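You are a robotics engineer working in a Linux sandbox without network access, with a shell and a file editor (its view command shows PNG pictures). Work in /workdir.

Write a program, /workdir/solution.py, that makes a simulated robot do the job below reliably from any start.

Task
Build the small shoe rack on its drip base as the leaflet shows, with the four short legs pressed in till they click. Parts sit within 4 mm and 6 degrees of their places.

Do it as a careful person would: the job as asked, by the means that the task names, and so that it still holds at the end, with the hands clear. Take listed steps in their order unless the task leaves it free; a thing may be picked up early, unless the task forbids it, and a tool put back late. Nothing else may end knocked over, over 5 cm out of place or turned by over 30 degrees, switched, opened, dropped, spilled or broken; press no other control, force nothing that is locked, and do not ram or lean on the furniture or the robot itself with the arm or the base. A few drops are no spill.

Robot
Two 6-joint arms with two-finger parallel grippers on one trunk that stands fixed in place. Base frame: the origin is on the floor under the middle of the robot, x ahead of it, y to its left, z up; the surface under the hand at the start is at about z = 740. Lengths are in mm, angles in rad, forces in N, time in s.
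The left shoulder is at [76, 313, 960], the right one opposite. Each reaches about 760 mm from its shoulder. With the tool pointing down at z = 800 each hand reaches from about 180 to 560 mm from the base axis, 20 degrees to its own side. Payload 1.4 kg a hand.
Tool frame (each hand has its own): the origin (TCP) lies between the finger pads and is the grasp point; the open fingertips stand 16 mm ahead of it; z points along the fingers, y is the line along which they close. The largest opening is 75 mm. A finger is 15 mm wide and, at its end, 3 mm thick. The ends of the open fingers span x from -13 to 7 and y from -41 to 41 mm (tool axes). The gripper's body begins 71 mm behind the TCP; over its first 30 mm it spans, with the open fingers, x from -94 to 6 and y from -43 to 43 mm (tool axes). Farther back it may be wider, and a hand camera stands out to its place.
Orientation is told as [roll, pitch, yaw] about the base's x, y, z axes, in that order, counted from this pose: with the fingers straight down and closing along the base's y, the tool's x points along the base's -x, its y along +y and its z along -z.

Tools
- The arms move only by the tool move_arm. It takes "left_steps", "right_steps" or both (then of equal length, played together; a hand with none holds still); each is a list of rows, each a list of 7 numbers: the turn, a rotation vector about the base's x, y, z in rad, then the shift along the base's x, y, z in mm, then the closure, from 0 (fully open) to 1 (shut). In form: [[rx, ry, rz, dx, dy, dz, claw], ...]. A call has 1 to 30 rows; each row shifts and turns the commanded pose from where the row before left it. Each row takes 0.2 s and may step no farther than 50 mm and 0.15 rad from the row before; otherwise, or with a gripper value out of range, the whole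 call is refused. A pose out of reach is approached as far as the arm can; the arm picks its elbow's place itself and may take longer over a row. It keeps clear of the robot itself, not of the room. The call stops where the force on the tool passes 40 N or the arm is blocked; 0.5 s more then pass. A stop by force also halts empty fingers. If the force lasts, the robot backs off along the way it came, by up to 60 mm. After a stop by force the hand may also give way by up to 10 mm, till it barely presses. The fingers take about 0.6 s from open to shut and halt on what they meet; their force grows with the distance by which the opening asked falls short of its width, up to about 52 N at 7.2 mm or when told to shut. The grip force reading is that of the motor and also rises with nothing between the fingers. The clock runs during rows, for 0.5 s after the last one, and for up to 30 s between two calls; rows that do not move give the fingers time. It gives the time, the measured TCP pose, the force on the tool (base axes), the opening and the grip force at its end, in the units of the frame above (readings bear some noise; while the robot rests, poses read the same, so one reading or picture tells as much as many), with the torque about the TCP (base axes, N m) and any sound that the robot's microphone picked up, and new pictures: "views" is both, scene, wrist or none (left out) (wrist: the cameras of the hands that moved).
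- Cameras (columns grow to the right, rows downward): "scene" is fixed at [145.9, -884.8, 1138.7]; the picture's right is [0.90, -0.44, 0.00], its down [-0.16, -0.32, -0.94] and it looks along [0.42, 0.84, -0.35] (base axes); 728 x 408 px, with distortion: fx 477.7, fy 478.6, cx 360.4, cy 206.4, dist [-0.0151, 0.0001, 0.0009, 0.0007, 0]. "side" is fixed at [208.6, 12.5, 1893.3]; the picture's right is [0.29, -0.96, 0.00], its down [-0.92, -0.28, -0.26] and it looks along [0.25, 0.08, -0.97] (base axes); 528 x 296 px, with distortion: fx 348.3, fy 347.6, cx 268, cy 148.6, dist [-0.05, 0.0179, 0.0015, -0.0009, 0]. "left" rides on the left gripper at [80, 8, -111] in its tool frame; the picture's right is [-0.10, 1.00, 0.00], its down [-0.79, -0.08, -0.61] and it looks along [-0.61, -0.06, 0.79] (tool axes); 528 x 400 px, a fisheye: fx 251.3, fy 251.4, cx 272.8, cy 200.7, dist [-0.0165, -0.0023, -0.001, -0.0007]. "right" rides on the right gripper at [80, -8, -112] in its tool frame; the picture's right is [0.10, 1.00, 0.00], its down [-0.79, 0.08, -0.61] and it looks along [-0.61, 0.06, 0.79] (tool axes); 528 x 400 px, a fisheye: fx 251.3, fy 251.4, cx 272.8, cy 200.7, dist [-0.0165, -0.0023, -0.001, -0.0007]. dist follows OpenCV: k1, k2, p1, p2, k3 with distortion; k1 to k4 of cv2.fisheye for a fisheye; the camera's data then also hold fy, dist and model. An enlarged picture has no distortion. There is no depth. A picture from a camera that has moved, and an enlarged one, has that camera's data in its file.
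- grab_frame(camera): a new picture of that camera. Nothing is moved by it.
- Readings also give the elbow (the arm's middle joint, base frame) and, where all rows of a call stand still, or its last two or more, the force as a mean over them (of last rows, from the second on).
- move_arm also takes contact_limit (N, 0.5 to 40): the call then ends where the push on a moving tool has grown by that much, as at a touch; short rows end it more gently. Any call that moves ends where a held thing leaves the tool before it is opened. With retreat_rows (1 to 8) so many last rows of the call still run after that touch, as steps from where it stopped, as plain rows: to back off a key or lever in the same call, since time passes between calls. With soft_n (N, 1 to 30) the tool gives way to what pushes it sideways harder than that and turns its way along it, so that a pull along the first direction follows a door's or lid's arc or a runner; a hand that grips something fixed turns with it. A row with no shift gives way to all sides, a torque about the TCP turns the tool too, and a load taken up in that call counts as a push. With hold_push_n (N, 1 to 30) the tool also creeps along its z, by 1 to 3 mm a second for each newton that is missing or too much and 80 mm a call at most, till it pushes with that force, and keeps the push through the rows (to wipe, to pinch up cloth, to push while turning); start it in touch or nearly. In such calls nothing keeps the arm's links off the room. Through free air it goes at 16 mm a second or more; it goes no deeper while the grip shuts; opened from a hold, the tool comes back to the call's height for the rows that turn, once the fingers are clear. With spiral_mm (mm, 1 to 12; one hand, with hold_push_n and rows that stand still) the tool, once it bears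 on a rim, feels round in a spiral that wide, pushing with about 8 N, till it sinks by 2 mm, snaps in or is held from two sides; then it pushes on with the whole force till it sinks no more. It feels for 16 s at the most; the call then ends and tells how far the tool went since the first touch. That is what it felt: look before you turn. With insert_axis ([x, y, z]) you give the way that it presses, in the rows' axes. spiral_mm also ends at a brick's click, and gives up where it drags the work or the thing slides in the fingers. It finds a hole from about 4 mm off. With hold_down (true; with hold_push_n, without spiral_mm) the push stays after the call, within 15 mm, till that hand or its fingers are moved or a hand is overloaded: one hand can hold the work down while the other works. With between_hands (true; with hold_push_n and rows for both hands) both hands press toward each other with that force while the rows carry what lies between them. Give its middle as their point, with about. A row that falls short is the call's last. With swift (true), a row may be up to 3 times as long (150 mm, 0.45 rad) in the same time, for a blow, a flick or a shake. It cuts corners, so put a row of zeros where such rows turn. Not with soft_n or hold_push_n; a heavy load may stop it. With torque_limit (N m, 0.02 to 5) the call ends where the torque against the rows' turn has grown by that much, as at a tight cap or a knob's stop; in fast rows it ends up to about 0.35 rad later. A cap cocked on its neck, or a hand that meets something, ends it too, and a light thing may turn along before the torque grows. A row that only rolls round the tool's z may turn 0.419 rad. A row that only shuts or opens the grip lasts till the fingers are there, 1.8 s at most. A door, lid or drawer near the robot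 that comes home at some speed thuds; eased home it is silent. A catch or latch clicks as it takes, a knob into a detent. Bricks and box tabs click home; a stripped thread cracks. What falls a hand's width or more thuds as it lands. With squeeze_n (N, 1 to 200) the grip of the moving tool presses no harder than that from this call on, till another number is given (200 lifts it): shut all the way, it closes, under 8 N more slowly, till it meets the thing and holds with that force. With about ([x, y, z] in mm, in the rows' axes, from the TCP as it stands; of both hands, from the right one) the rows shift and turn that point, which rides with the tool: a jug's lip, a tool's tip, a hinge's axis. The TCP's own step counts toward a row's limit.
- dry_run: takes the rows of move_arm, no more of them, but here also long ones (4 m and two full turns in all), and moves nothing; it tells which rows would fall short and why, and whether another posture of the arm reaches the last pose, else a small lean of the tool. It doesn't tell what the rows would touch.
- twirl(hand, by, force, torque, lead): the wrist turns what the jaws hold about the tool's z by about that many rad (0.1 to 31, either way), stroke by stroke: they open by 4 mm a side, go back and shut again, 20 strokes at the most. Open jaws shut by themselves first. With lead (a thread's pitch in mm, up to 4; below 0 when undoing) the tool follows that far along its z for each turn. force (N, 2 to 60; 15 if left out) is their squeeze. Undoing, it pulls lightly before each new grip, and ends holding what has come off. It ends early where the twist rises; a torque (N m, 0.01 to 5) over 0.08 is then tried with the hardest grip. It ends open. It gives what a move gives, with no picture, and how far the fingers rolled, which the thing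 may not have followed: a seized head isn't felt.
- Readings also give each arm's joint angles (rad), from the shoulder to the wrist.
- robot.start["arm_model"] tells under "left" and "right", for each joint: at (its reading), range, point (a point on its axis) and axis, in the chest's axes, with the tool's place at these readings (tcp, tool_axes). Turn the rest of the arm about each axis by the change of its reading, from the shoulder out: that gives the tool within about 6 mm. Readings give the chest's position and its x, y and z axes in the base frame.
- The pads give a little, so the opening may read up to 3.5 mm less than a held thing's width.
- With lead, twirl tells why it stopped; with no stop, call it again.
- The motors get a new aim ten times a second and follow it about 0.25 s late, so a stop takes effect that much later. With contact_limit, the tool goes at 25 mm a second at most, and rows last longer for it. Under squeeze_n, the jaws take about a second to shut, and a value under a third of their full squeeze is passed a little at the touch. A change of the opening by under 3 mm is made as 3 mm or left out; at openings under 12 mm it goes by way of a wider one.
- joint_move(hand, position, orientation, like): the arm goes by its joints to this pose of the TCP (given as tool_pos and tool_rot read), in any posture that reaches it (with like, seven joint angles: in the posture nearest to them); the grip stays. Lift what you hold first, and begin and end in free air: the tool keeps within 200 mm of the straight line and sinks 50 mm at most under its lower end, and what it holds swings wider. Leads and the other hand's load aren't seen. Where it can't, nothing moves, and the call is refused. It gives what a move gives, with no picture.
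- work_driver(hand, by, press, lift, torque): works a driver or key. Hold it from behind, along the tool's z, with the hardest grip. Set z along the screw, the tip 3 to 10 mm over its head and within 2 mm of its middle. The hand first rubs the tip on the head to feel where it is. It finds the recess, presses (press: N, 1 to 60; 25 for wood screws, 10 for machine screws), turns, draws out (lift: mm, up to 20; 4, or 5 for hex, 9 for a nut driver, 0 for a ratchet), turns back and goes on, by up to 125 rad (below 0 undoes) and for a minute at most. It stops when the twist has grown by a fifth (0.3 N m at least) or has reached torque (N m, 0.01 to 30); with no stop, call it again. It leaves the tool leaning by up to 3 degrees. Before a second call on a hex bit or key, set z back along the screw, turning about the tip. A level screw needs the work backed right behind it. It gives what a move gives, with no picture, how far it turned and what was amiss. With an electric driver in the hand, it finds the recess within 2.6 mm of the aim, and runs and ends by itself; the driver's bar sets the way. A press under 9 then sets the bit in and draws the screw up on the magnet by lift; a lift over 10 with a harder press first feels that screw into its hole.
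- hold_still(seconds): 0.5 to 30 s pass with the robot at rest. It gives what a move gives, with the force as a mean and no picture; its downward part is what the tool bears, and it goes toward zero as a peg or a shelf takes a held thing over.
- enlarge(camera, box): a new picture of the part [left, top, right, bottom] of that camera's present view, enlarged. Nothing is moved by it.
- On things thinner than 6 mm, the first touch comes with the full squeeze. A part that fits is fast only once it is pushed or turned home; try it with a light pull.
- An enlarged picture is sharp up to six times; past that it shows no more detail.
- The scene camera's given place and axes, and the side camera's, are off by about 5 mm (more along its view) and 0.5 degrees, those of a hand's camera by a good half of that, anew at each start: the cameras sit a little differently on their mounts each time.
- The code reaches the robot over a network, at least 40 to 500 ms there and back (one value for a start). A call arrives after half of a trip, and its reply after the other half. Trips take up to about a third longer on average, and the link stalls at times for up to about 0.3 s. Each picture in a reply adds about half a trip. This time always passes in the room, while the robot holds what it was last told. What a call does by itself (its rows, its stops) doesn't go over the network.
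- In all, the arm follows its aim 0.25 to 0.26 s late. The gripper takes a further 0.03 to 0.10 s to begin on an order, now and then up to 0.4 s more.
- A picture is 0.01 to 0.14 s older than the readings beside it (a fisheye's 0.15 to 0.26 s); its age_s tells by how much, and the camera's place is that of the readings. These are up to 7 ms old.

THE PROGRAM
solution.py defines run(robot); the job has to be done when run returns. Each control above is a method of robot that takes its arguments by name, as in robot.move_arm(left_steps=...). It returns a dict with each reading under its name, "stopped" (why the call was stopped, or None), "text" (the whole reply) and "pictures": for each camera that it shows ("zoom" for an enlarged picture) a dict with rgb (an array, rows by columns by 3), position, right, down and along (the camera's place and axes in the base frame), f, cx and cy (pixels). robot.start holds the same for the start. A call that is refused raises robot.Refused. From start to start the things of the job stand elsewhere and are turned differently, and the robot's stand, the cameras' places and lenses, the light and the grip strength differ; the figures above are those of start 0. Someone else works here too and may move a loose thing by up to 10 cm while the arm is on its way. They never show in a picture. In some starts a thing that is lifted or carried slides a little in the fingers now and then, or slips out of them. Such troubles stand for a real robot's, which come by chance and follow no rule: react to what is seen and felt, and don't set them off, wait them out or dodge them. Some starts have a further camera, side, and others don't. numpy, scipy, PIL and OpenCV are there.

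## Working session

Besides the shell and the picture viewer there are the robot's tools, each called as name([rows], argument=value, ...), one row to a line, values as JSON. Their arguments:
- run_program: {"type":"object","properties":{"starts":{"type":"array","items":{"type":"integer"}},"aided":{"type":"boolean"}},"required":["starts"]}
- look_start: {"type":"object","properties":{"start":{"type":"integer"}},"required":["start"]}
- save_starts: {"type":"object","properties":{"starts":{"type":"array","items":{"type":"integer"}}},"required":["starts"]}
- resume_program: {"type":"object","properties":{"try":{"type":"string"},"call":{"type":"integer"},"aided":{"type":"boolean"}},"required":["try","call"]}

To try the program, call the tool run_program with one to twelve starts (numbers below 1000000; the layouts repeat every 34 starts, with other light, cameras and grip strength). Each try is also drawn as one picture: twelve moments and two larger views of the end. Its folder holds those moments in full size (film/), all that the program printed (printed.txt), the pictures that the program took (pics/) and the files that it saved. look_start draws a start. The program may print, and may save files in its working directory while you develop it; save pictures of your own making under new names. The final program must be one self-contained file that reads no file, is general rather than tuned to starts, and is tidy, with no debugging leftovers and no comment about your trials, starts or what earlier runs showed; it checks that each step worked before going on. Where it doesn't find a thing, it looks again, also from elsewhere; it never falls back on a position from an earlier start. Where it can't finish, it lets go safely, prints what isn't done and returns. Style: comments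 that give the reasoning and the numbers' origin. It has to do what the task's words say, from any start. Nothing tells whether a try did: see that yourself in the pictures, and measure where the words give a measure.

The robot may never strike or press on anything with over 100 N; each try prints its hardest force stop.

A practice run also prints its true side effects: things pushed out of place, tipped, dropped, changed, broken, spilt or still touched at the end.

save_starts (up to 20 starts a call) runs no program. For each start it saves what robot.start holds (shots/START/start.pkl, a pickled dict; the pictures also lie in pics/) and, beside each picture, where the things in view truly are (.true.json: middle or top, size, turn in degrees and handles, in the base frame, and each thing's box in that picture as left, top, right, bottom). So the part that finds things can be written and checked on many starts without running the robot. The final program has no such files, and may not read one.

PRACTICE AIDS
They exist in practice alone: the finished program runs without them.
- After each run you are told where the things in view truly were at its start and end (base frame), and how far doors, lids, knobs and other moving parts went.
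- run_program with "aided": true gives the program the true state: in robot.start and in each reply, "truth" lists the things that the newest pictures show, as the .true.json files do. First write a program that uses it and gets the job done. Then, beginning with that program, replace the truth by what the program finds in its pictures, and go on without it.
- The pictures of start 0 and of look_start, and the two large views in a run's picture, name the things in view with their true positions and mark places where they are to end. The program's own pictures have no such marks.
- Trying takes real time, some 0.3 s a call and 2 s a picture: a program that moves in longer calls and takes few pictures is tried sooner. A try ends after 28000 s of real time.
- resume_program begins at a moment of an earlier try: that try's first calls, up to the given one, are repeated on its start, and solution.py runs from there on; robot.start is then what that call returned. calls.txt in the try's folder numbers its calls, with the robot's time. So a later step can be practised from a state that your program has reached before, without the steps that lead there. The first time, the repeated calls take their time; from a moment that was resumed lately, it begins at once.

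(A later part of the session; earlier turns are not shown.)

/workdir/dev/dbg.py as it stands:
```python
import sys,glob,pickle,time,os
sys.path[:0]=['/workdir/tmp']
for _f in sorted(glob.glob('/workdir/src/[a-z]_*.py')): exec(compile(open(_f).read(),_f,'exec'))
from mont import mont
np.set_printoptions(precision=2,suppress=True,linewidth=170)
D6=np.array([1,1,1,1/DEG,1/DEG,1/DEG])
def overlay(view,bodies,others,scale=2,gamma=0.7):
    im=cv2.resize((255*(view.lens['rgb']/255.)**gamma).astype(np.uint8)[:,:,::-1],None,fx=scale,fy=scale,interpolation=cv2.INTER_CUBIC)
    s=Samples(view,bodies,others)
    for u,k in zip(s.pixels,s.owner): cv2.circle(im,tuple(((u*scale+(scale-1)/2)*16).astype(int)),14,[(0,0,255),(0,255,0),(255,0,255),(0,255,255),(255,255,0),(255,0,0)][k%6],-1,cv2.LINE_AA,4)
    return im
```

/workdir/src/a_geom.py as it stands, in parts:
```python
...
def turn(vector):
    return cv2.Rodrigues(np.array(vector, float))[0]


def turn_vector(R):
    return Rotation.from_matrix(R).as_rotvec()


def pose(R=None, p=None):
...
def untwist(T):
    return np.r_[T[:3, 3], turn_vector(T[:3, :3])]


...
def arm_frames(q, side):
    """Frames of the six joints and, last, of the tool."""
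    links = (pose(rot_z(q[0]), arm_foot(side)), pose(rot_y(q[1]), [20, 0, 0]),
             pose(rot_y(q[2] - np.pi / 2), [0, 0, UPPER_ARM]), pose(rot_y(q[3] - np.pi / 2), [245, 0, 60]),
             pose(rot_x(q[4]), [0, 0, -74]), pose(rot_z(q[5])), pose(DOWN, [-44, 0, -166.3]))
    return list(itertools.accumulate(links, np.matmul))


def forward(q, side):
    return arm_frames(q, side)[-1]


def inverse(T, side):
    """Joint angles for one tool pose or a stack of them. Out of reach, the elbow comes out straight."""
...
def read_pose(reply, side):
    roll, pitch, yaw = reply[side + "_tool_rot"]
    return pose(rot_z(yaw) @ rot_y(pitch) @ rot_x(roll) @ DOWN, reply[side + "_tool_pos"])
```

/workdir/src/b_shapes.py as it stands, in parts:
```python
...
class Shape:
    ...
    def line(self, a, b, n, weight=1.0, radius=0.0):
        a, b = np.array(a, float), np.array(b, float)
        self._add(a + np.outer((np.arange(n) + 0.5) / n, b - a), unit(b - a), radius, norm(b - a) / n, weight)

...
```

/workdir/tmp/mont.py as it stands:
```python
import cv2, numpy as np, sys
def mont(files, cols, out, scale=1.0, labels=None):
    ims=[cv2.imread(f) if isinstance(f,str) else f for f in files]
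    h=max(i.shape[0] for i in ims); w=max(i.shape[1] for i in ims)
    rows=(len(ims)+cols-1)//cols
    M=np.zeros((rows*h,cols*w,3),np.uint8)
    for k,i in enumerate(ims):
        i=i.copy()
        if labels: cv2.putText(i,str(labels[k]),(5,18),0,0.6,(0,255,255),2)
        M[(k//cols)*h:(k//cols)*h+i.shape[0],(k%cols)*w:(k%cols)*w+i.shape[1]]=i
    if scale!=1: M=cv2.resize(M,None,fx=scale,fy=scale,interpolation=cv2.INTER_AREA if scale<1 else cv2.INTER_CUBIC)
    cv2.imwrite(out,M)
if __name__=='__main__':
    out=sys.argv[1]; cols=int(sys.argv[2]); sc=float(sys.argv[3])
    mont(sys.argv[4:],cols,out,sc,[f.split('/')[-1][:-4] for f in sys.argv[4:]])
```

View /workdir/tmp/a.png

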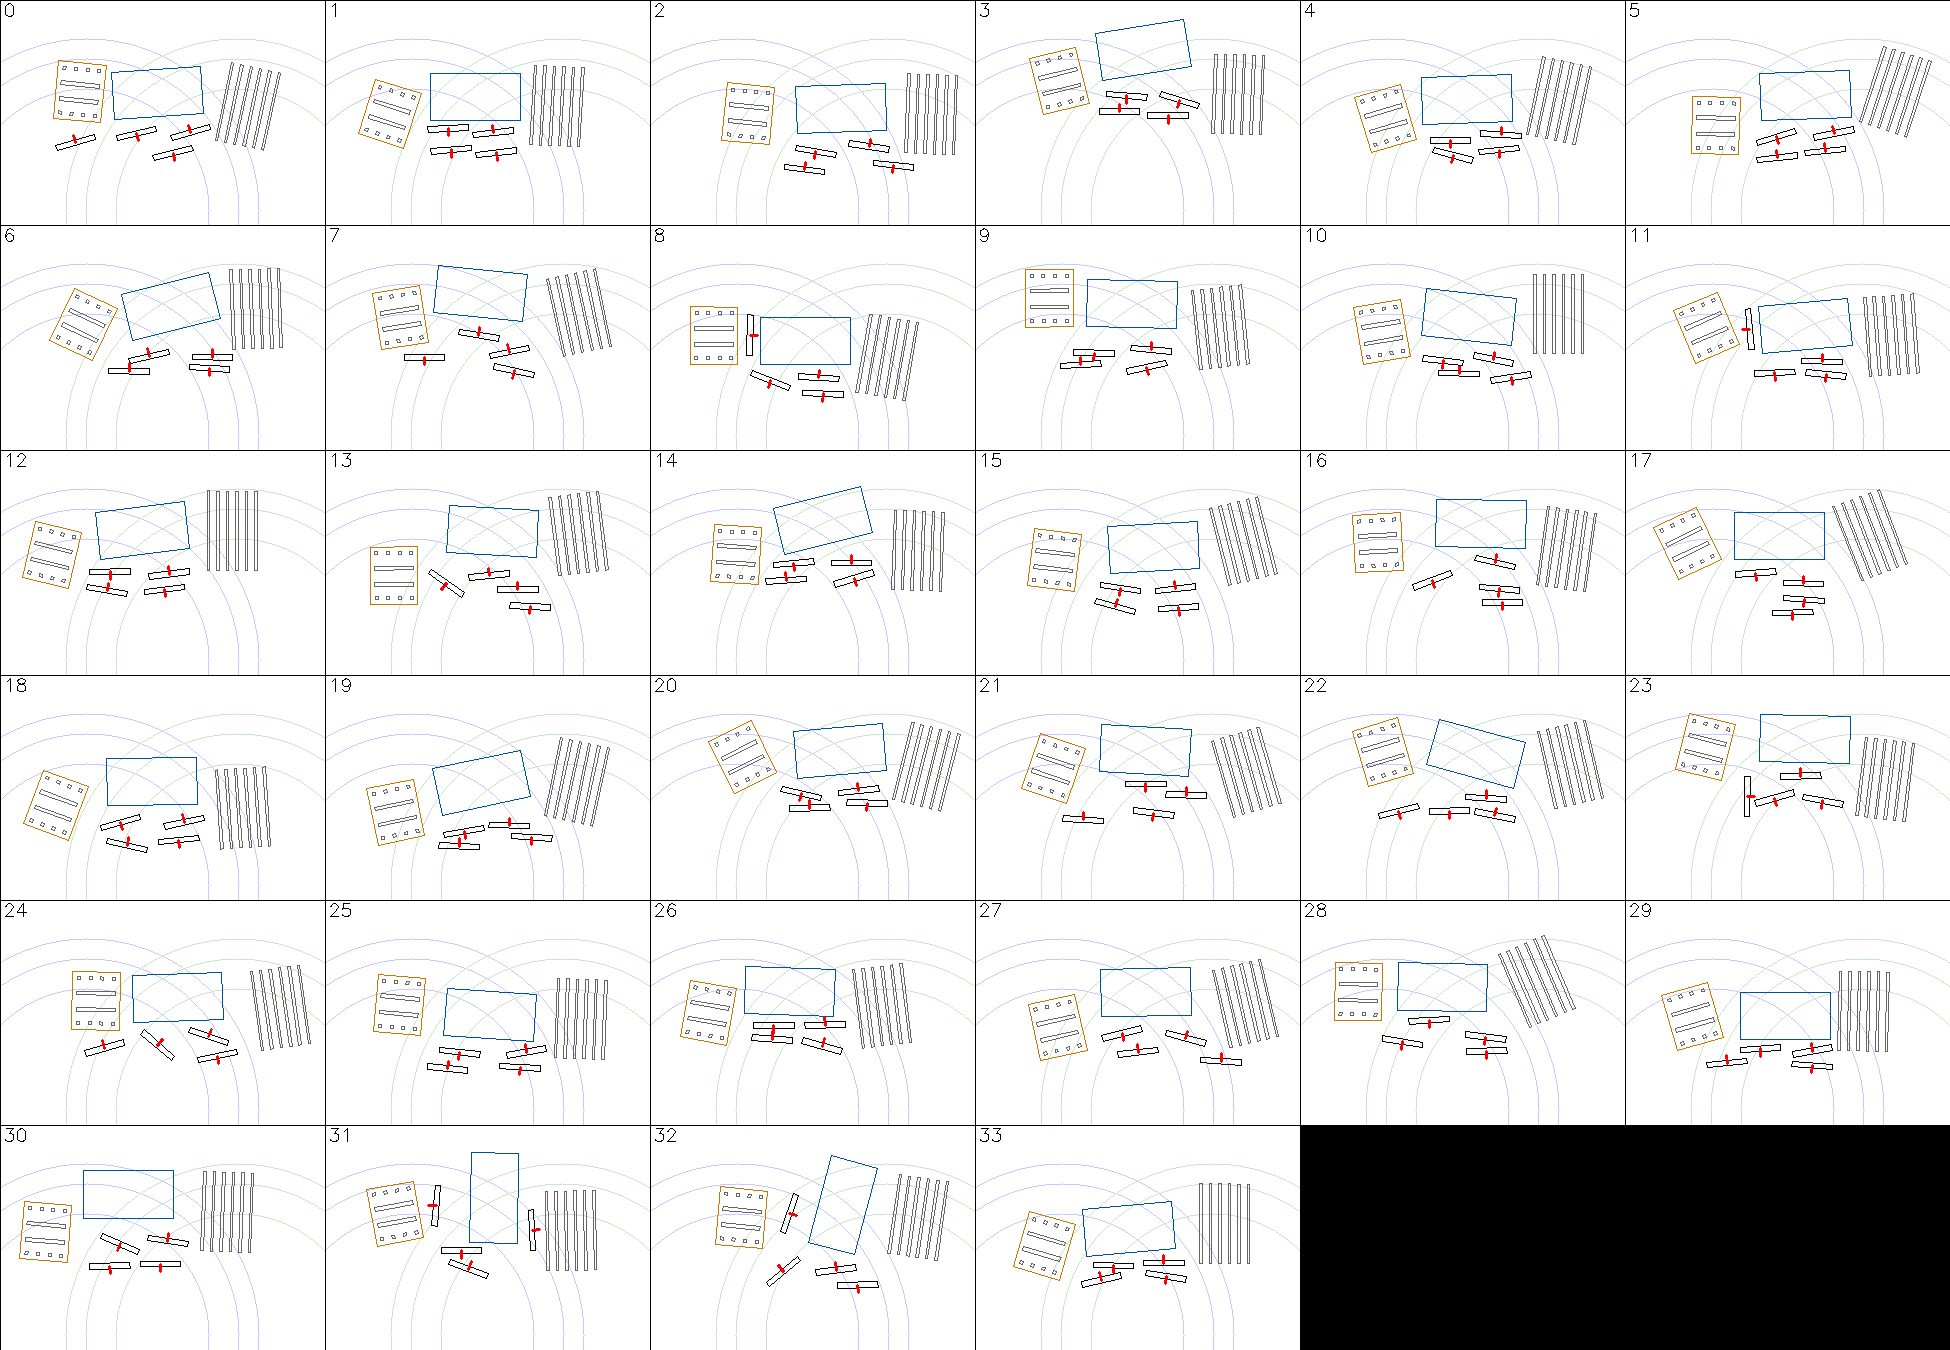

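```bash
cd /workdir/dev && cat > t7.py <<'EOF'
from dbg import *
AX=[2,1,1,1,0,2]
def jac(q,h):
    F=arm_frames(q,h);p=F[-1][:3,3]
    return np.array([np.r_[np.cross(F[j][:3,AX[j]],p-F[j][:3,3])/1000,F[j][:3,AX[j]]] for j in range(6)]).T
import matplotlib
EOF
cat > t7.py <<'EOF'
from dbg import *
AX=[2,1,1,1,0,2]
def jac(q,h):
    F=arm_frames(q,h);p=F[-1][:3,3]
    return np.array([np.r_[np.cross(F[j][:3,AX[j]],p-F[j][:3,3])/1000,F[j][:3,AX[j]]] for j in range(6)]).T
if __name__=='__main__':
  for s in (8,18,25):
    start,log=pickle.load(open(f'/workdir/runs/007_start{s}/log.pkl','rb'))
    for h in SIDE:
        D=[(r,c) for hh,r,c in log if hh==h];E=[];TA=[];S=[];prev=None
        for r,c in D:
            q=inverse(read_pose(r,h),h);qc=inverse(c,h)
            tau=jac(q,h).T@np.r_[r[h+'_ft_force'],r[h+'_wrist_torque']]
            if prev is not None: E.append(qc-q);TA.append(tau);S.append(qc-prev)
            prev=qc
        E,TA,S=map(np.array,(E,TA,S))
        print(s,h)
        K=[np.polyfit(E[:,j],TA[:,j],1) for j in range(6)]
        print(' K',np.array([k[0] for k in K]),'off',np.array([k[1] for k in K]),'res',np.array([np.std(TA[:,j]-np.polyval(K[j],E[:,j])) for j in range(6)]))
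        K=[np.polyfit(np.sign(S[:,j]),E[:,j]*1e3,1) for j in range(6)]
        print(' d',np.array([k[0] for k in K]),'off',np.array([k[1] for k in K]),'res',np.array([np.std(E[:,j]*1e3-np.polyval(K[j],np.sign(S[:,j]))) for j in range(6)]))
        if s==8 and h=='left': print(np.c_[S*1e3,E*1e3].round(0))
  print(log[3][1]['text'])
EOF
python3 t7.py; cat /workdir/runs/007_start8/calls.txt | head -8 | cut -c1-300; ls /workdir/runs/007_start8
```

```text
8 left
 K [-20.17   8.43 -34.11  28.45  -1.2   -5.77] off [-0.06  0.04 -0.19 -0.08 -0.02 -0.03] res [0.23 0.21 0.34 0.42 0.1  0.07]
 d [ 3.91 14.54 11.56  6.51 10.25  6.11] off [ 1.01 -1.39 -3.47 -0.33 -1.36 -2.56] res [1.69 3.3  6.41 4.81 2.59 3.05]
[[  229.  -312.   406.    48.  -520.  -720.     6.   -14.    13.     3.   -13.   -15.]
 [  -21.   651.  -861.   174.   546.  1712.    -3.    14.   -15.     5.     9.     9.]
 [  269.   -77.   280.  -306.    -7. -1524.     5.   -17.     7.    -6.    -5.    -8.]
 [ -441.   -89.   151.   231.   -51.  2457.    -1.   -17.     6.     5.   -12.     2.]
 [ -204.    46.  -118.    23.    91.  -240.    -7.    11.   -14.     5.    12.    -6.]
 [  551.  -144.   212.  -168.  -160.  -531.     2.   -16.     4.    -6.   -12.    -9.]
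 [ -412.  -232.   444.  -644.   482.   -76.    -2.   -22.    16.   -14.     9.    -7.]
 [  -29.   789. -1253.   839.   -83.   456.    -3.     7.    -1.    -0.   -11.     4.]
 [  -22.  -631.   786.  -328.    95.  -228.    -3.   -20.    13.   -14.    11.   -11.]
 [  561.  -330.   696.  -558. -1163. -1594.     3.   -13.     5.    -6.   -13.    -4.]
 [  215.   143.  -260.   330.   430.   189.     7.    13.   -23.    16.     4.     2.]
 [ -444.   227.  -243.  -179.  -301.   357.    -1.    14.   -13.    -2.   -12.    -0.]
 [  144.   -74.   -87.   635.   378.  -893.     4.   -13.   -12.     9.    11.    -7.]
 [   92.   486.  -635.    27.  -646.  -174.     7.    20.   -27.     7.   -15.   -12.]
 [ -261.   -62.   225.  -125.   973.   837.    -2.   -12.     0.     0.     7.     4.]]
8 right
 K [ 11.14  22.36 -46.18  46.16  -1.76  -3.59] off [-0.13  0.07  0.13  0.22 -0.06 -0.01] res [0.3  0.28 0.55 0.36 0.11 0.07]
 d [ 3.91 11.12  7.09  7.46  6.87  7.64] off [-0.1  -1.36  2.49 -4.04 -0.36  0.04] res [1.84 3.53 6.88 5.03 3.12 3.02]
18 left
 K [-49.7    8.66 -43.5   32.87  -0.76  -1.47] off [ 0.14  0.04 -0.22 -0.08  0.02  0.  ] res [0.34 0.21 0.37 0.48 0.12 0.08]
 d [ 2.84 14.13  9.87  4.95  7.75  5.59] off [ 1.17  0.04 -4.34  2.32 -0.39 -1.07] res [1.9  3.88 5.81 4.98 3.13 3.12]
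18 right
 K [ -7.53  21.86 -48.46  32.06   0.35  -3.88] off [-0.08  0.21  0.16  0.19 -0.04 -0.04] res [0.25 0.25 0.42 0.44 0.08 0.07]
 d [ 4.16 12.67 10.38  8.37  7.84  7.68] off [ 0.13 -0.09  0.85 -2.04  0.48 -1.69] res [2.19 5.54 6.17 5.33 3.07 2.72]
25 left
 K [-17.8   20.27 -53.2   25.47  -4.42  -0.7 ] off [-0.1   0.21  0.05  0.01 -0.01  0.01] res [0.32 0.21 0.5  0.5  0.09 0.08]
 d [ 4.65 13.2   7.3   5.41  9.59  8.26] off [ 1.48 -2.02  1.41 -1.8   0.71 -2.15] res [1.57 2.99 6.18 6.2  4.2  2.65]
25 right
 K [-11.48  19.56 -53.49  50.59   0.49  -4.32] off [ 0.09  0.2   0.12  0.2   0.02 -0.05] res [0.19 0.19 0.3  0.3  0.08 0.06]
 d [ 3.89 14.29 10.94  8.76  8.05  8.66] off [ 1.07  0.43 -1.07 -1.84 -1.12 -1.72] res [1.66 4.57 4.87 3.02 2.01 4.08]
time: 33.1
left_tool_pos: [282.7, -40.6, 963.6]
left_tool_rot: [-0.077, -0.148, 0.246]
left_ft_force: [2.0, -1.7, 0.6]
left_mean force: [2.17, -2.05, 0.97]
left_wrist_torque: [0.01, 0.02, -0.02]
left_grip_width: 0.0
left_gripper_force: 40.6
left_joint angles: [0.937, 0.473, 0.0, 1.288, 1.253, 1.679, 1.171]
left_elbow: [143.2, 186.7, 1194.9]
right_tool_pos: [247.1, -519.6, 999.8]
right_tool_rot: [-0.007, -0.256, -0.702]
right_ft_force: [-1.0, 0.8, -0.9]
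right_mean force: [-0.6, 0.71, -0.66]
right_wrist_torque: [0.02, 0.03, -0.06]
right_grip_width: 0.0
right_gripper_force: 36.3
right_joint angles: [-0.86, -0.005, 0.0, 1.74, 1.154, 1.538, -0.154]
right_elbow: [72.0, -314.0, 1224.0]
left joints allow a turn about the tool's z of: [3.316, -0.873]
chest position: [-0.1, -0.0, 959.8]
chest axes: [[1.0, 0.0, 0.0], [0.0, 1.0, 0.0], [0.0, 0.0, 1.0]]
1 3.3 s move_arm
2 4.8 s move_arm
3 10.3 s move_arm
4 16.6 s move_arm
5 23.4 s move_arm
6 27.6 s move_arm
7 34.4 s move_arm
8 41.3 s move_arm
calls.txt
film
film.png
log.pkl
pics
printed.txt
solution.py
```

```bash
cd /workdir && cat > solution.py <<'EOF'
import sys;sys.path.insert(0,'/workdir/dev')
from dbg import *
def run(robot):
    cmd={h:read_pose(robot.start,h) for h in SIDE};log=[]
    def go(qs,tag):
        rows={h:[] for h in SIDE}
        for q in qs:
            for h in SIDE:
                T=forward(q[h],h);rows[h].append([*map(float,turn_vector(T[:3,:3]@cmd[h][:3,:3].T)),*map(float,T[:3,3]-cmd[h][:3,3]),0]);cmd[h]=T
        r=robot.move_arm(left_steps=rows['left'],right_steps=rows['right'])
        log.append((tag,qs,{k:v for k,v in r.items() if k not in('pictures','truth')}))
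        return r
    q0={h:inverse(cmd[h],h) for h in SIDE}
    q1={'left':inverse(pose(aim(-.2,.7),[520,200,960]),'left'),'right':inverse(pose(aim(.2,.3),[400,-200,960]),'right')}
    go([{h:q0[h]+(q1[h]-q0[h])*k/25 for h in SIDE} for k in range(1,26)],'go')
    rng=np.random.default_rng(0);d=np.array([4,13.5,9.5,7,8.5,7.5])*1e-3
    # slow triangle
    for k in list(range(0,12))+list(range(12,-12,-1))+list(range(-12,1)):
        go([{h:q1[h]+d*k*.25*np.array([1,-1,1,1,1,1]) for h in SIDE}],'tri')
    for n in range(40):
        x=rng.normal(size=6)*d*2
        go([{h:q1[h]+x for h in SIDE}],'rand')
    for n in range(30):
        x=rng.normal(size=6)*d*2
        m=n%3
        amps=[[2,-1.7,1.4,-1.1,.8,-.5,0],[2,2,-1.5,-1.5,1.2,1.2,-1,-1,.8,.8,-.6,-.6,0],[3,-2.7,2.4,-2.1,1.8,-1.6,1.4,-1.2,1,-.8,.6,0]][m]
        go([{h:q1[h]+x+a*d*np.array([1,1,-1,1,1,1]) for h in SIDE} for a in amps],'dither%d'%m)
    pickle.dump(log,open('log.pkl','wb'))
EOF
```

```text
(no output)
```

run_program(starts=[0])

```text
start 0: the program crashed; ended at 85 s after 91 calls; force stops 0; side effects: none; picture: runs/008_start0/film.png
truly, at the start (base frame, mm): drip base middle [527.0, 20.0, 754.0], turned -86.0 degrees; long post middle [629.0, 392.0, 811.0], turned -96.0 degrees; long post middle [624.0, 346.0, 811.0], turned -96.0 degrees; long post middle [620.0, 299.0, 811.0], turned -96.0 degrees; long post middle [615.0, 253.0, 811.0], turned -96.0 degrees; side bar middle [331.0, 347.0, 762.0], turned 16.0 degrees; side bar middle [288.0, -42.0, 762.0], turned -165.0 degrees; shelf rod middle [493.0, -248.0, 763.0], turned -12.0 degrees; shelf rod middle [485.0, -285.0, 763.0], turned -12.0 degrees; shelf rod middle [477.0, -322.0, 763.0], turned -12.0 degrees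; side bar middle [366.0, 104.0, 762.0], turned -168.0 degrees; side bar middle [371.0, -113.0, 762.0], turned 16.0 degrees; shelf rod middle [470.0, -359.0, 763.0], turned -12.0 degrees; shelf rod middle [462.0, -397.0, 763.0], turned -12.0 degrees; shelf rod middle [454.0, -434.0, 763.0], turned -12.0 degrees; hoop handle middle [498.0, 335.0, 784.0], turned -6.0 degrees
truly, at the end (base frame, mm): drip base middle [527.0, 20.0, 754.0], turned -86.0 degrees; long post middle [629.0, 392.0, 811.0], turned -96.0 degrees; long post middle [624.0, 346.0, 811.0], turned -96.0 degrees; long post middle [620.0, 299.0, 811.0], turned -96.0 degrees; long post middle [615.0, 253.0, 811.0], turned -96.0 degrees; side bar middle [331.0, 347.0, 762.0], turned 16.0 degrees; side bar middle [288.0, -42.0, 762.0], turned -165.0 degrees; shelf rod middle [493.0, -248.0, 763.0], turned -12.0 degrees; shelf rod middle [485.0, -285.0, 763.0], turned -12.0 degrees; shelf rod middle [477.0, -322.0, 763.0], turned -12.0 degrees; side bar middle [366.0, 104.0, 762.0], turned -168.0 degrees; side bar middle [371.0, -113.0, 762.0], turned 16.0 degrees; shelf rod middle [470.0, -359.0, 763.0], turned -12.0 degrees; shelf rod middle [462.0, -397.0, 763.0], turned -12.0 degrees; shelf rod middle [454.0, -434.0, 763.0], turned -12.0 degrees; hoop handle middle [498.0, 335.0, 784.0], turned -6.0 degrees
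Traceback (most recent call last):
  File "solution.py", line 27, in run
    go([{h:q1[h]+x+a*d*np.array([1,1,-1,1,1,1]) for h in SIDE} for a in amps],'dither%d'%m)
    ~~^^^^^^^^^^^^^^^^^^^^^^^^^^^^^^^^^^^^^^^^^^^^^^^^^^^^^^^^^^^^^^^^^^^^^^^^^^^^^^^^^^^^^
  File "solution.py", line 10, in go
    r=robot.move_arm(left_steps=rows['left'],right_steps=rows['right'])
Refused: row 1 steps farther than a row can; nothing moved
```

```bash
cd /workdir && python3 - <<'EOF'
s=open('solution.py').read()
s=s.replace("""        x=rng.normal(size=6)*d*2
        m=n%3""","""        x=rng.normal(size=6)*d*1.5
        go([{h:q1[h]+x for h in SIDE}],'pre')
        m=n%3""").replace("[3,-2.7,2.4,-2.1,1.8,-1.6,1.4,-1.2,1,-.8,.6,0]","[2,-2,1.8,-1.6,1.4,-1.2,1,-.8,.6,-.4,0]").replace("        return r\n","        pickle.dump(log,open('log.pkl','wb'))\n        return r\n").replace("x=rng.normal(size=6)*d*2","x=rng.uniform(-1,1,size=6)*d*2.2").replace("x=rng.normal(size=6)*d*1.5","x=rng.uniform(-1,1,size=6)*d*2")
open('solution.py','w').write(s)
EOF
```

```text
(no output)
```

run_program(starts=[0], aided=true)

```text
start 0: the program ran to its end; ended at 195 s after 150 calls; force stops 0; side effects: none; picture: runs/009_start0/film.png
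truly, at the start (base frame, mm): drip base middle [527.0, 20.0, 754.0], turned -86.0 degrees; long post middle [629.0, 392.0, 811.0], turned -96.0 degrees; long post middle [624.0, 346.0, 811.0], turned -96.0 degrees; long post middle [620.0, 299.0, 811.0], turned -96.0 degrees; long post middle [615.0, 253.0, 811.0], turned -96.0 degrees; side bar middle [331.0, 347.0, 762.0], turned 16.0 degrees; side bar middle [288.0, -42.0, 762.0], turned -165.0 degrees; shelf rod middle [493.0, -248.0, 763.0], turned -12.0 degrees; shelf rod middle [485.0, -285.0, 763.0], turned -12.0 degrees; shelf rod middle [477.0, -322.0, 763.0], turned -12.0 degrees; side bar middle [366.0, 104.0, 762.0], turned -168.0 degrees; side bar middle [371.0, -113.0, 762.0], turned 16.0 degrees; shelf rod middle [470.0, -359.0, 763.0], turned -12.0 degrees; shelf rod middle [462.0, -397.0, 763.0], turned -12.0 degrees; shelf rod middle [454.0, -434.0, 763.0], turned -12.0 degrees; hoop handle middle [498.0, 335.0, 784.0], turned -6.0 degrees
truly, at the end (base frame, mm): drip base middle [527.0, 20.0, 754.0], turned -86.0 degrees; long post middle [629.0, 392.0, 811.0], turned -96.0 degrees; long post middle [624.0, 346.0, 811.0], turned -96.0 degrees; long post middle [620.0, 299.0, 811.0], turned -96.0 degrees; long post middle [615.0, 253.0, 811.0], turned -96.0 degrees; side bar middle [331.0, 347.0, 762.0], turned 16.0 degrees; side bar middle [288.0, -42.0, 762.0], turned -165.0 degrees; shelf rod middle [493.0, -248.0, 763.0], turned -12.0 degrees; shelf rod middle [485.0, -285.0, 763.0], turned -12.0 degrees; shelf rod middle [477.0, -322.0, 763.0], turned -12.0 degrees; side bar middle [366.0, 104.0, 762.0], turned -168.0 degrees; side bar middle [371.0, -113.0, 762.0], turned 16.0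 degrees; shelf rod middle [470.0, -359.0, 763.0], turned -12.0 degrees; shelf rod middle [462.0, -397.0, 763.0], turned -12.0 degrees; shelf rod middle [454.0, -434.0, 763.0], turned -12.0 degrees; hoop handle middle [498.0, 335.0, 784.0], turned -6.0 degrees
```

```bash
cd /workdir/dev && cat > t8.py <<'EOF'
from t7 import *
log=pickle.load(open('/workdir/runs/009_start0/log.pkl','rb'))
def qr(r,h):
    a=r[h+'_joint angles']; s=SIDE[h]
    return np.array([-s*a[0],a[1],a[3],a[4],s*(a[5]-np.pi/2),s*a[6]])
ims=[]
for h in SIDE:
    q1=log[0][1][-1][h]
    C=np.array([l[1][-1][h]-q1 for l in log])*1e3;R=np.array([inverse(read_pose(l[2],h),h)-q1 for l in log])*1e3;R2=np.array([qr(l[2],h)-q1 for l in log])*1e3
    tag=np.array([l[0] for l in log])
    print(h,'pose vs joints',(R-R2).mean(0),(R-R2).std(0))
    for j in range(6):
        im=np.full((260,300,3),255,np.uint8);P=lambda c,r:np.c_[150+4*c,130-4*r].astype(np.int32)
        cv2.line(im,(30,250),(270,10),(200,200,200))
        m=tag=='tri';cv2.polylines(im,[P(C[m,j],R2[m,j])],False,(0,0,0));cv2.polylines(im,[P(C[m,j],R[m,j])],False,(255,0,0))
        for t,col in(('rand',(0,0,255)),('dither2',(0,160,0))):
            for p in P(C[tag==t,j],R[tag==t,j]): cv2.circle(im,tuple(p.tolist()),2,col,-1)
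        ims.append(im)
    for t in ('pre','dither0','dither1','dither2'):
        E=np.array([untwist(inv(pose(None,forward(l[1][-1][h],h)[:3,3]))@pose(read_pose(l[2],h)[:3,:3]@forward(l[1][-1][h],h)[:3,:3].T,read_pose(l[2],h)[:3,3]))*D6 for l in log if l[0]==t])
        print(t,E.mean(0),E.std(0),(R-C)[tag==t].std(0))
mont(ims,6,'/workdir/tmp/a.png')
EOF
python3 t8.py
```

```text
left pose vs joints [-0.    0.02  0.11 -0.26 -0.2   0.01] [0.72 0.82 1.3  1.28 1.   0.83]
pre [-0.65  0.85 -2.55 -0.01  0.26  0.13] [2.5  1.61 6.93 0.35 1.03 0.33] [ 3.57 11.84  9.8   7.49  5.24  4.81]
dither0 [-0.09  1.13 -2.92  0.02  0.27  0.16] [0.76 0.78 1.38 0.07 0.21 0.18] [1.61 2.53 3.93 2.65 2.07 2.18]
dither1 [-0.81  1.07 -2.26 -0.06  0.29  0.09] [0.43 0.56 0.69 0.06 0.16 0.1 ] [1.4  2.33 2.99 3.56 0.99 1.98]
dither2 [-0.9   0.89 -3.21 -0.01  0.4   0.04] [0.9  0.67 1.45 0.12 0.2  0.12] [1.56 2.38 4.96 3.49 2.2  1.47]
right pose vs joints [-0.    0.07 -0.11  0.17 -0.04 -0.1 ] [0.69 0.91 1.15 1.1  0.9  0.92]
pre [-0.04  0.07 -0.28 -0.01  0.2   0.12] [2.09 1.48 4.73 0.38 0.86 0.35] [ 3.81 11.61  8.8   6.29  5.53  5.12]
dither0 [ 0.32  0.35 -0.7  -0.1   0.22  0.  ] [0.6  0.39 0.64 0.1  0.15 0.11] [1.51 2.36 3.16 2.13 1.77 1.53]
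dither1 [-0.33  0.12 -0.58 -0.05  0.24  0.08] [0.37 0.46 0.54 0.05 0.12 0.12] [1.36 1.96 2.64 2.65 1.19 1.1 ]
dither2 [ 0.13  0.14 -0.49 -0.05  0.18  0.  ] [0.57 0.63 0.81 0.11 0.11 0.07] [1.66 1.34 2.71 2.2  1.94 1.22]
```

View /workdir/tmp/a.png

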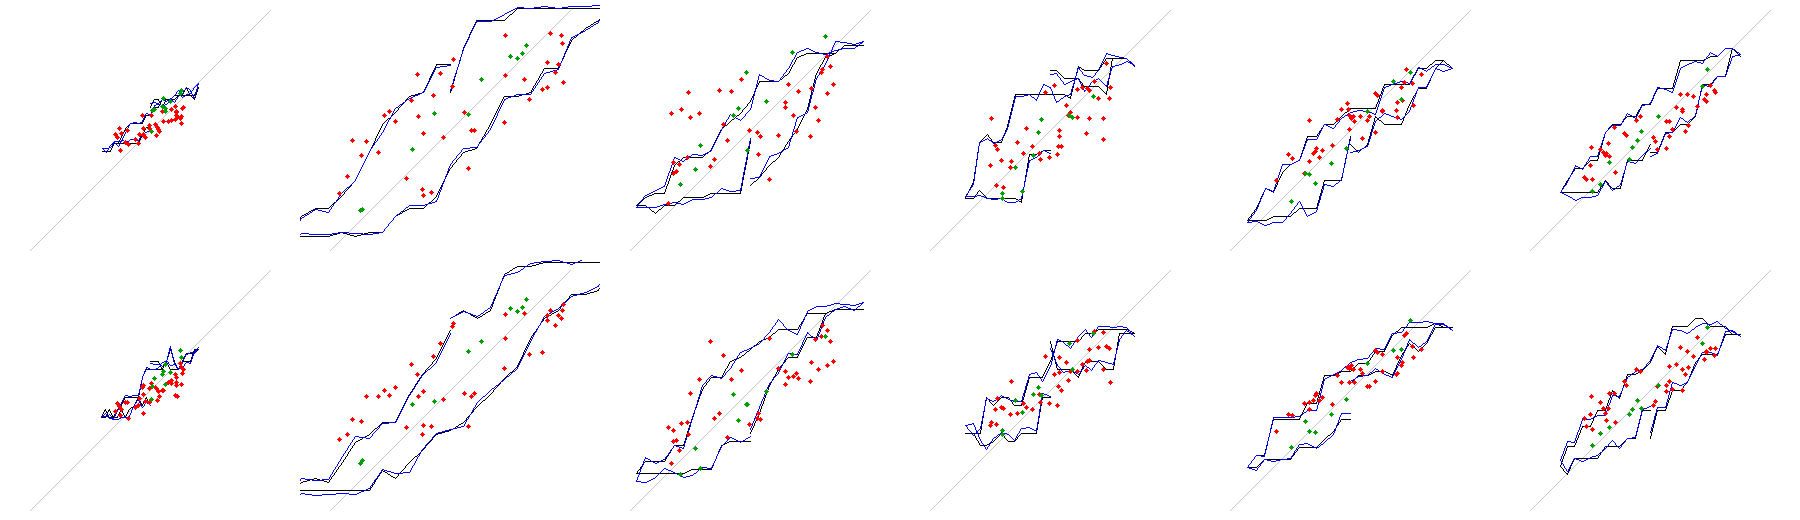

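```bash
cd /workdir && cat > solution.py <<'EOF'
import sys;sys.path.insert(0,'/workdir/dev')
from dbg import *
def run(robot):
    h='left';S=dict(cmd=read_pose(robot.start,h));log=[]
    def go(Ts,tag,**kw):
        rows=[]
        for T in Ts:
            c=S['cmd'];rows.append([*map(float,turn_vector(T[:3,:3]@c[:3,:3].T)),*map(float,T[:3,3]-c[:3,3]),1]);S['cmd']=T
        r=robot.move_arm(left_steps=rows,**kw)
        log.append((tag,S['cmd'],{k:v for k,v in r.items() if k not in('truth',)}))
        pickle.dump((robot.start,log),open('log.pkl','wb'))
        if r['stopped']: print(r['text'])
        return r
    def line(T,tag,n,**kw):
        c=S['cmd'];w=turn_vector(T[:3,:3]@c[:3,:3].T)
        return go([pose(turn(w*k/n)@c[:3,:3],c[:3,3]+(T[:3,3]-c[:3,3])*k/n) for k in range(1,n+1)]+[T]*2,tag,**kw)
    for R in (aim(-.5,.7),aim(.1,.6)):
        line(pose(R,[480,100,930]),'go',25)
        line(pose(R,[520,50,790]),'go',8,views='wrist')
        for z in (775,765,758,752,746,740,734,728,722,716):
            r=line(pose(R,[520,50,z]),'press',2,views='wrist' if z in(765,740,716) else 'none')
            print(z,r['left_tool_pos'],r['left_tool_rot'],r['left_mean force'],r['left_wrist_torque'])
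            if r['stopped'] or r['left_mean force'][2]>30: break
        for y in (55,60,50,45,40,50):
            r=line(pose(R,[520,y,z]),'side',2)
            print(y,r['left_tool_pos'],r['left_tool_rot'],r['left_mean force'],r['left_wrist_torque'])
        line(pose(R,[520,50,830]),'up',6)
EOF
```

```text
(no output)
```

run_program(starts=[0], aided=true)

```text
start 0: the program ran to its end; ended at 70 s after 38 calls; force stops 1, the hardest at 40 N; side effects: none; picture: runs/010_start0/film.png
truly, at the start (base frame, mm): drip base middle [527.0, 20.0, 754.0], turned -86.0 degrees; long post middle [629.0, 392.0, 811.0], turned -96.0 degrees; long post middle [624.0, 346.0, 811.0], turned -96.0 degrees; long post middle [620.0, 299.0, 811.0], turned -96.0 degrees; long post middle [615.0, 253.0, 811.0], turned -96.0 degrees; side bar middle [331.0, 347.0, 762.0], turned 16.0 degrees; side bar middle [288.0, -42.0, 762.0], turned -165.0 degrees; shelf rod middle [493.0, -248.0, 763.0], turned -12.0 degrees; shelf rod middle [485.0, -285.0, 763.0], turned -12.0 degrees; shelf rod middle [477.0, -322.0, 763.0], turned -12.0 degrees; side bar middle [366.0, 104.0, 762.0], turned -168.0 degrees; side bar middle [371.0, -113.0, 762.0], turned 16.0 degrees; shelf rod middle [470.0, -359.0, 763.0], turned -12.0 degrees; shelf rod middle [462.0, -397.0, 763.0], turned -12.0 degrees; shelf rod middle [454.0, -434.0, 763.0], turned -12.0 degrees; hoop handle middle [498.0, 335.0, 784.0], turned -6.0 degrees
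truly, at the end (base frame, mm): drip base middle [527.0, 20.0, 754.0], turned -86.0 degrees; long post middle [629.0, 392.0, 811.0], turned -96.0 degrees; long post middle [624.0, 346.0, 811.0], turned -96.0 degrees; long post middle [620.0, 299.0, 811.0], turned -96.0 degrees; long post middle [615.0, 253.0, 811.0], turned -96.0 degrees; side bar middle [331.0, 347.0, 762.0], turned 16.0 degrees; side bar middle [288.0, -42.0, 762.0], turned -165.0 degrees; shelf rod middle [493.0, -248.0, 763.0], turned -12.0 degrees; shelf rod middle [485.0, -285.0, 763.0], turned -12.0 degrees; shelf rod middle [477.0, -322.0, 763.0], turned -12.0 degrees; side bar middle [356.0, 98.0, 751.0], turned 20.0 degrees; side bar middle [371.0, -113.0, 762.0], turned 16.0 degrees; shelf rod middle [470.0, -359.0, 763.0], turned -12.0 degrees; shelf rod middle [462.0, -397.0, 763.0], turned -12.0 degrees; shelf rod middle [454.0, -434.0, 763.0], turned -12.0 degrees; hoop handle middle [498.0, 335.0, 784.0], turned -6.0 degrees
right_gripper_force: 0.1
right_joint angles: [0.599, 0.372, 0.0, 1.48, 1.304, 1.576, 0.592]
right_elbow: [156.1, -233.9, 1205.9]
left joints allow a turn about the tool's z of: [2.094, -2.094]
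chest position: [-0.0, 0.0, 960.1]
chest axes: [[1.0, 0.0, 0.0], [0.0, 1.0, 0.0], [0.0, 0.0, 1.0]]
stops so far: 1, the hardest at 40 N
stopped in row 4 (left hand): the force on the tool passed its limit at 40 N (the readings are from after the stop); the commanded pose is now the measured one
716 [536.5, 47.8, 745.2] [0.023, -0.765, -0.52] [-8.31, 4.72, 12.19] [-0.05, -0.05, 0.01]
55 [537.6, 49.9, 745.4] [0.023, -0.765, -0.517] [1.28, -0.99, -0.33] [-0.02, 0.0, 0.01]
60 [537.4, 53.6, 745.4] [0.025, -0.763, -0.519] [2.28, -1.46, -0.21] [0.01, -0.01, 0.04]
50 [536.0, 51.1, 745.6] [0.024, -0.759, -0.524] [-1.22, 1.47, 0.34] [-0.03, -0.06, -0.04]
45 [534.2, 45.1, 746.7] [0.023, -0.756, -0.525] [-1.88, 1.8, 0.4] [0.04, -0.01, -0.03]
40 [534.8, 40.0, 749.4] [0.023, -0.759, -0.527] [-1.81, 1.24, 0.87] [-0.02, -0.01, -0.01]
50 [535.0, 44.8, 748.1] [0.023, -0.754, -0.52] [1.36, -1.08, -0.52] [0.02, 0.01, -0.02]
775 [536.1, 48.8, 812.4] [0.005, -0.655, 0.086] [0.02, -0.08, 1.35] [-0.05, 0.01, -0.06]
765 [536.8, 48.5, 802.7] [0.004, -0.655, 0.087] [0.22, -0.05, 1.01] [0.0, 0.04, -0.03]
758 [536.5, 48.5, 796.8] [0.004, -0.655, 0.087] [-0.15, 0.52, 0.92] [0.01, 0.02, -0.02]
752 [536.5, 48.5, 790.0] [0.005, -0.653, 0.085] [0.5, -0.3, 0.87] [0.01, 0.06, 0.0]
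746 [537.0, 48.0, 784.9] [0.005, -0.654, 0.086] [0.33, -0.2, 0.93] [0.01, -0.02, -0.04]
740 [536.2, 48.2, 777.3] [0.007, -0.653, 0.084] [0.12, -0.1, 0.92] [0.01, 0.06, -0.01]
734 [536.7, 47.9, 771.5] [0.005, -0.653, 0.085] [-0.18, 0.22, 1.21] [0.0, 0.02, -0.02]
728 [536.6, 47.8, 765.6] [0.005, -0.655, 0.086] [0.0, 0.03, 1.08] [0.01, 0.05, -0.04]
722 [537.2, 47.6, 760.2] [0.003, -0.656, 0.086] [0.03, -0.05, 1.08] [-0.04, 0.01, -0.05]
716 [536.6, 47.7, 753.2] [0.005, -0.653, 0.085] [-0.5, 0.45, 0.88] [0.04, 0.05, -0.02]
55 [536.1, 50.9, 750.7] [0.007, -0.653, 0.087] [0.41, -0.67, 0.6] [0.0, 0.01, 0.02]
60 [536.1, 51.4, 750.2] [0.003, -0.658, 0.087] [0.19, -1.73, 2.51] [0.01, 0.02, 0.0]
50 [534.7, 49.1, 750.7] [0.007, -0.655, 0.084] [-2.79, 2.17, 0.72] [-0.04, 0.0, -0.02]
45 [535.8, 45.5, 750.4] [0.007, -0.654, 0.085] [-2.74, 2.65, 1.37] [-0.04, 0.02, -0.01]
40 [536.6, 41.7, 750.6] [0.014, -0.654, 0.08] [-3.1, 2.72, 0.92] [0.01, -0.06, -0.02]
50 [537.7, 44.2, 750.4] [0.009, -0.661, 0.087] [0.95, -1.87, 2.06] [-0.02, 0.0, -0.02]
```

```bash
cd /workdir/dev && cat > t9.py <<'EOF'
from t7 import *
start,log=pickle.load(open('/workdir/runs/010_start0/log.pkl','rb'));h='left'
for tag,c,r in log[1:12]:
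    P=read_pose(r,h);q=inverse(P,h);F=np.r_[r['left_mean force'] if 'left_mean force' in r else r['left_ft_force'],r['left_wrist_torque']]
    print(c[2,3],P[:3,3],F,'|',(1e3*(inverse(c,h)-q)).round(0),-jac(q,h).T@F)
EOF
python3 t9.py
```

```text
790.0 [517.8  54.5 790.5] [-2.48  1.68  0.44 -0.02  0.04 -0.04] | [ -8.   9.  -7. -14.   9.   7.] [-0.12 -0.31 -0.97 -0.61  0.    0.02]
775.0 [521.8  52.1 781.3] [-0.21  0.62  1.26  0.01  0.01 -0.05] | [ -8.  15.  -0. -10.  10.   7.] [-0.18  0.54  0.21  0.04 -0.04  0.06]
765.0 [522.7  51.3 771.3] [-0.76  0.49  0.95  0.03  0.02 -0.02] | [-7. 13.  3. -9.  9.  6.] [-0.02  0.28 -0.07 -0.11 -0.01  0.03]
758.0 [523.3  50.8 765.2] [ 0.03  0.15  1.23  0.01  0.06 -0.07] | [-6. 14.  5. -9.  8.  6.] [-0.01  0.56  0.31  0.08  0.04  0.05]
752.0 [522.1  51.  758.3] [-0.22  0.2   1.04  0.02  0.01 -0.03] | [ -5.  13.   4. -13.   7.   5.] [-0.01  0.45  0.19  0.05 -0.    0.03]
746.0 [522.2  50.8 753. ] [ 0.1   0.24  0.98  0.03  0.04 -0.07] | [ -6.  16.   2. -11.   8.   5.] [-0.07  0.44  0.24  0.07 -0.    0.07]
740.0 [522.6  50.4 748.2] [ 0.02  0.79  3.5   0.24  0.53 -0.15] | [ -5.  18.   1. -10.   8.   5.] [-0.22  1.11  0.35 -0.22  0.01  0.11]
734.0 [522.7  50.3 748.1] [-1.43  1.42  5.86  0.32  0.77 -0.18] | [ -5.  33.   3. -29.   7.   4.] [-0.12  1.72  0.22 -0.52  0.09  0.1 ]
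728.0 [522.8  50.5 747.9] [-3.05  2.51  9.94  0.52  1.28 -0.2 ] | [ -5.  49.   1. -44.   7.   5.] [-0.2   2.83  0.18 -0.97  0.12  0.08]
722.0 [526.3  50.1 749.5] [-1.89  2.8  11.82  0.74  1.57 -0.31] | [ -6.  63.   6. -52.   5.  16.] [-0.52  3.65  0.77 -0.89  0.01  0.23]
716.0 [536.5  47.8 745.2] [-8.31  4.72 12.19 -0.05 -0.05  0.01] | [-8. 52.  5.  8. -3. 20.] [-0.16  4.34  0.26 -0.24 -0.05 -0.01]
```

```bash
cd /workdir && ls runs/010_start0/film runs/010_start0/pics runs/004_start0/pics | head -70; python3 -c "
import pickle
s=pickle.load(open('shots/0/start.pkl','rb'));print(s.keys());print(s['arm_model']['left'])"
```

```text
runs/004_start0/pics:
000_left.json
000_left.png
000_right.json
000_right.png
000_scene.json
000_scene.png
000_side.json
000_side.png
001_right.json
001_right.png
004_zoom.json
004_zoom.png
005_right.json
005_right.png

runs/010_start0/film:
00_0s.png
01_6s.png
02_12s.png
03_24s.png
04_30s.png
05_35s.png
06_41s.png
07_47s.png
08_53s.png
09_65s.png
10_70s.png
11_70s.png

runs/010_start0/pics:
000_left.json
000_left.png
000_right.json
000_right.png
000_scene.json
000_scene.png
000_side.json
000_side.png
003_left.json
003_left.png
005_left.json
005_left.png
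010_left.json
010_left.png
015_left.json
015_left.png
028_left.json
028_left.png
030_left.json
030_left.png
035_left.json
035_left.png
040_left.json
040_left.png
dict_keys(['stopped', 'text', 'time', 'left_tool_pos', 'left_tool_rot', 'left_ft_force', 'left_wrist_torque', 'left_grip_width', 'left_gripper_force', 'left_joint angles', 'left_elbow', 'right_tool_pos', 'right_tool_rot', 'right_ft_force', 'right_wrist_torque', 'right_grip_width', 'right_gripper_force', 'right_joint angles', 'right_elbow', 'chest position', 'chest axes', 'pictures', 'arm_model'])
{'at': [-0.6812, 0.40963, 0.0, 1.42, 1.30167, 1.58476, -0.67352], 'range': [[-2.58309, 3.01942], [-1.53589, 2.05949], [0.0, 0.0], [0.03491, 3.05433], [-1.53589, 1.53589], [0.03491, 3.10669], [-2.05949, 2.05949]], 'point': [[60.0, 300.0, -40.9], [75.6, 312.6, 0.0], [75.6, 312.6, 0.0], [157.2, 378.8, 242.2], [353.1, 537.6, 237.4], [384.4, 563.0, 163.8], [353.7, 538.7, 128.1]], 'axis': [[0.0, 0.0, -1.0], [-0.6298, 0.7768, 0.0], [0.0, 0.0, 0.0], [-0.6298, 0.7768, 0.0], [-0.6298, 0.7768, 0.0], [0.7767, 0.6297, 0.0102], [0.0009, -0.0173, 0.9999]], 'slides': [False, False, False, False, False, False, False], 'tcp': [309.6, 540.6, -2.8], 'tool_axes': [[-1.0, -0.0078, 0.0008], [-0.0078, 0.9998, 0.0173], [-0.0009, 0.0173, -0.9999]]}
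```

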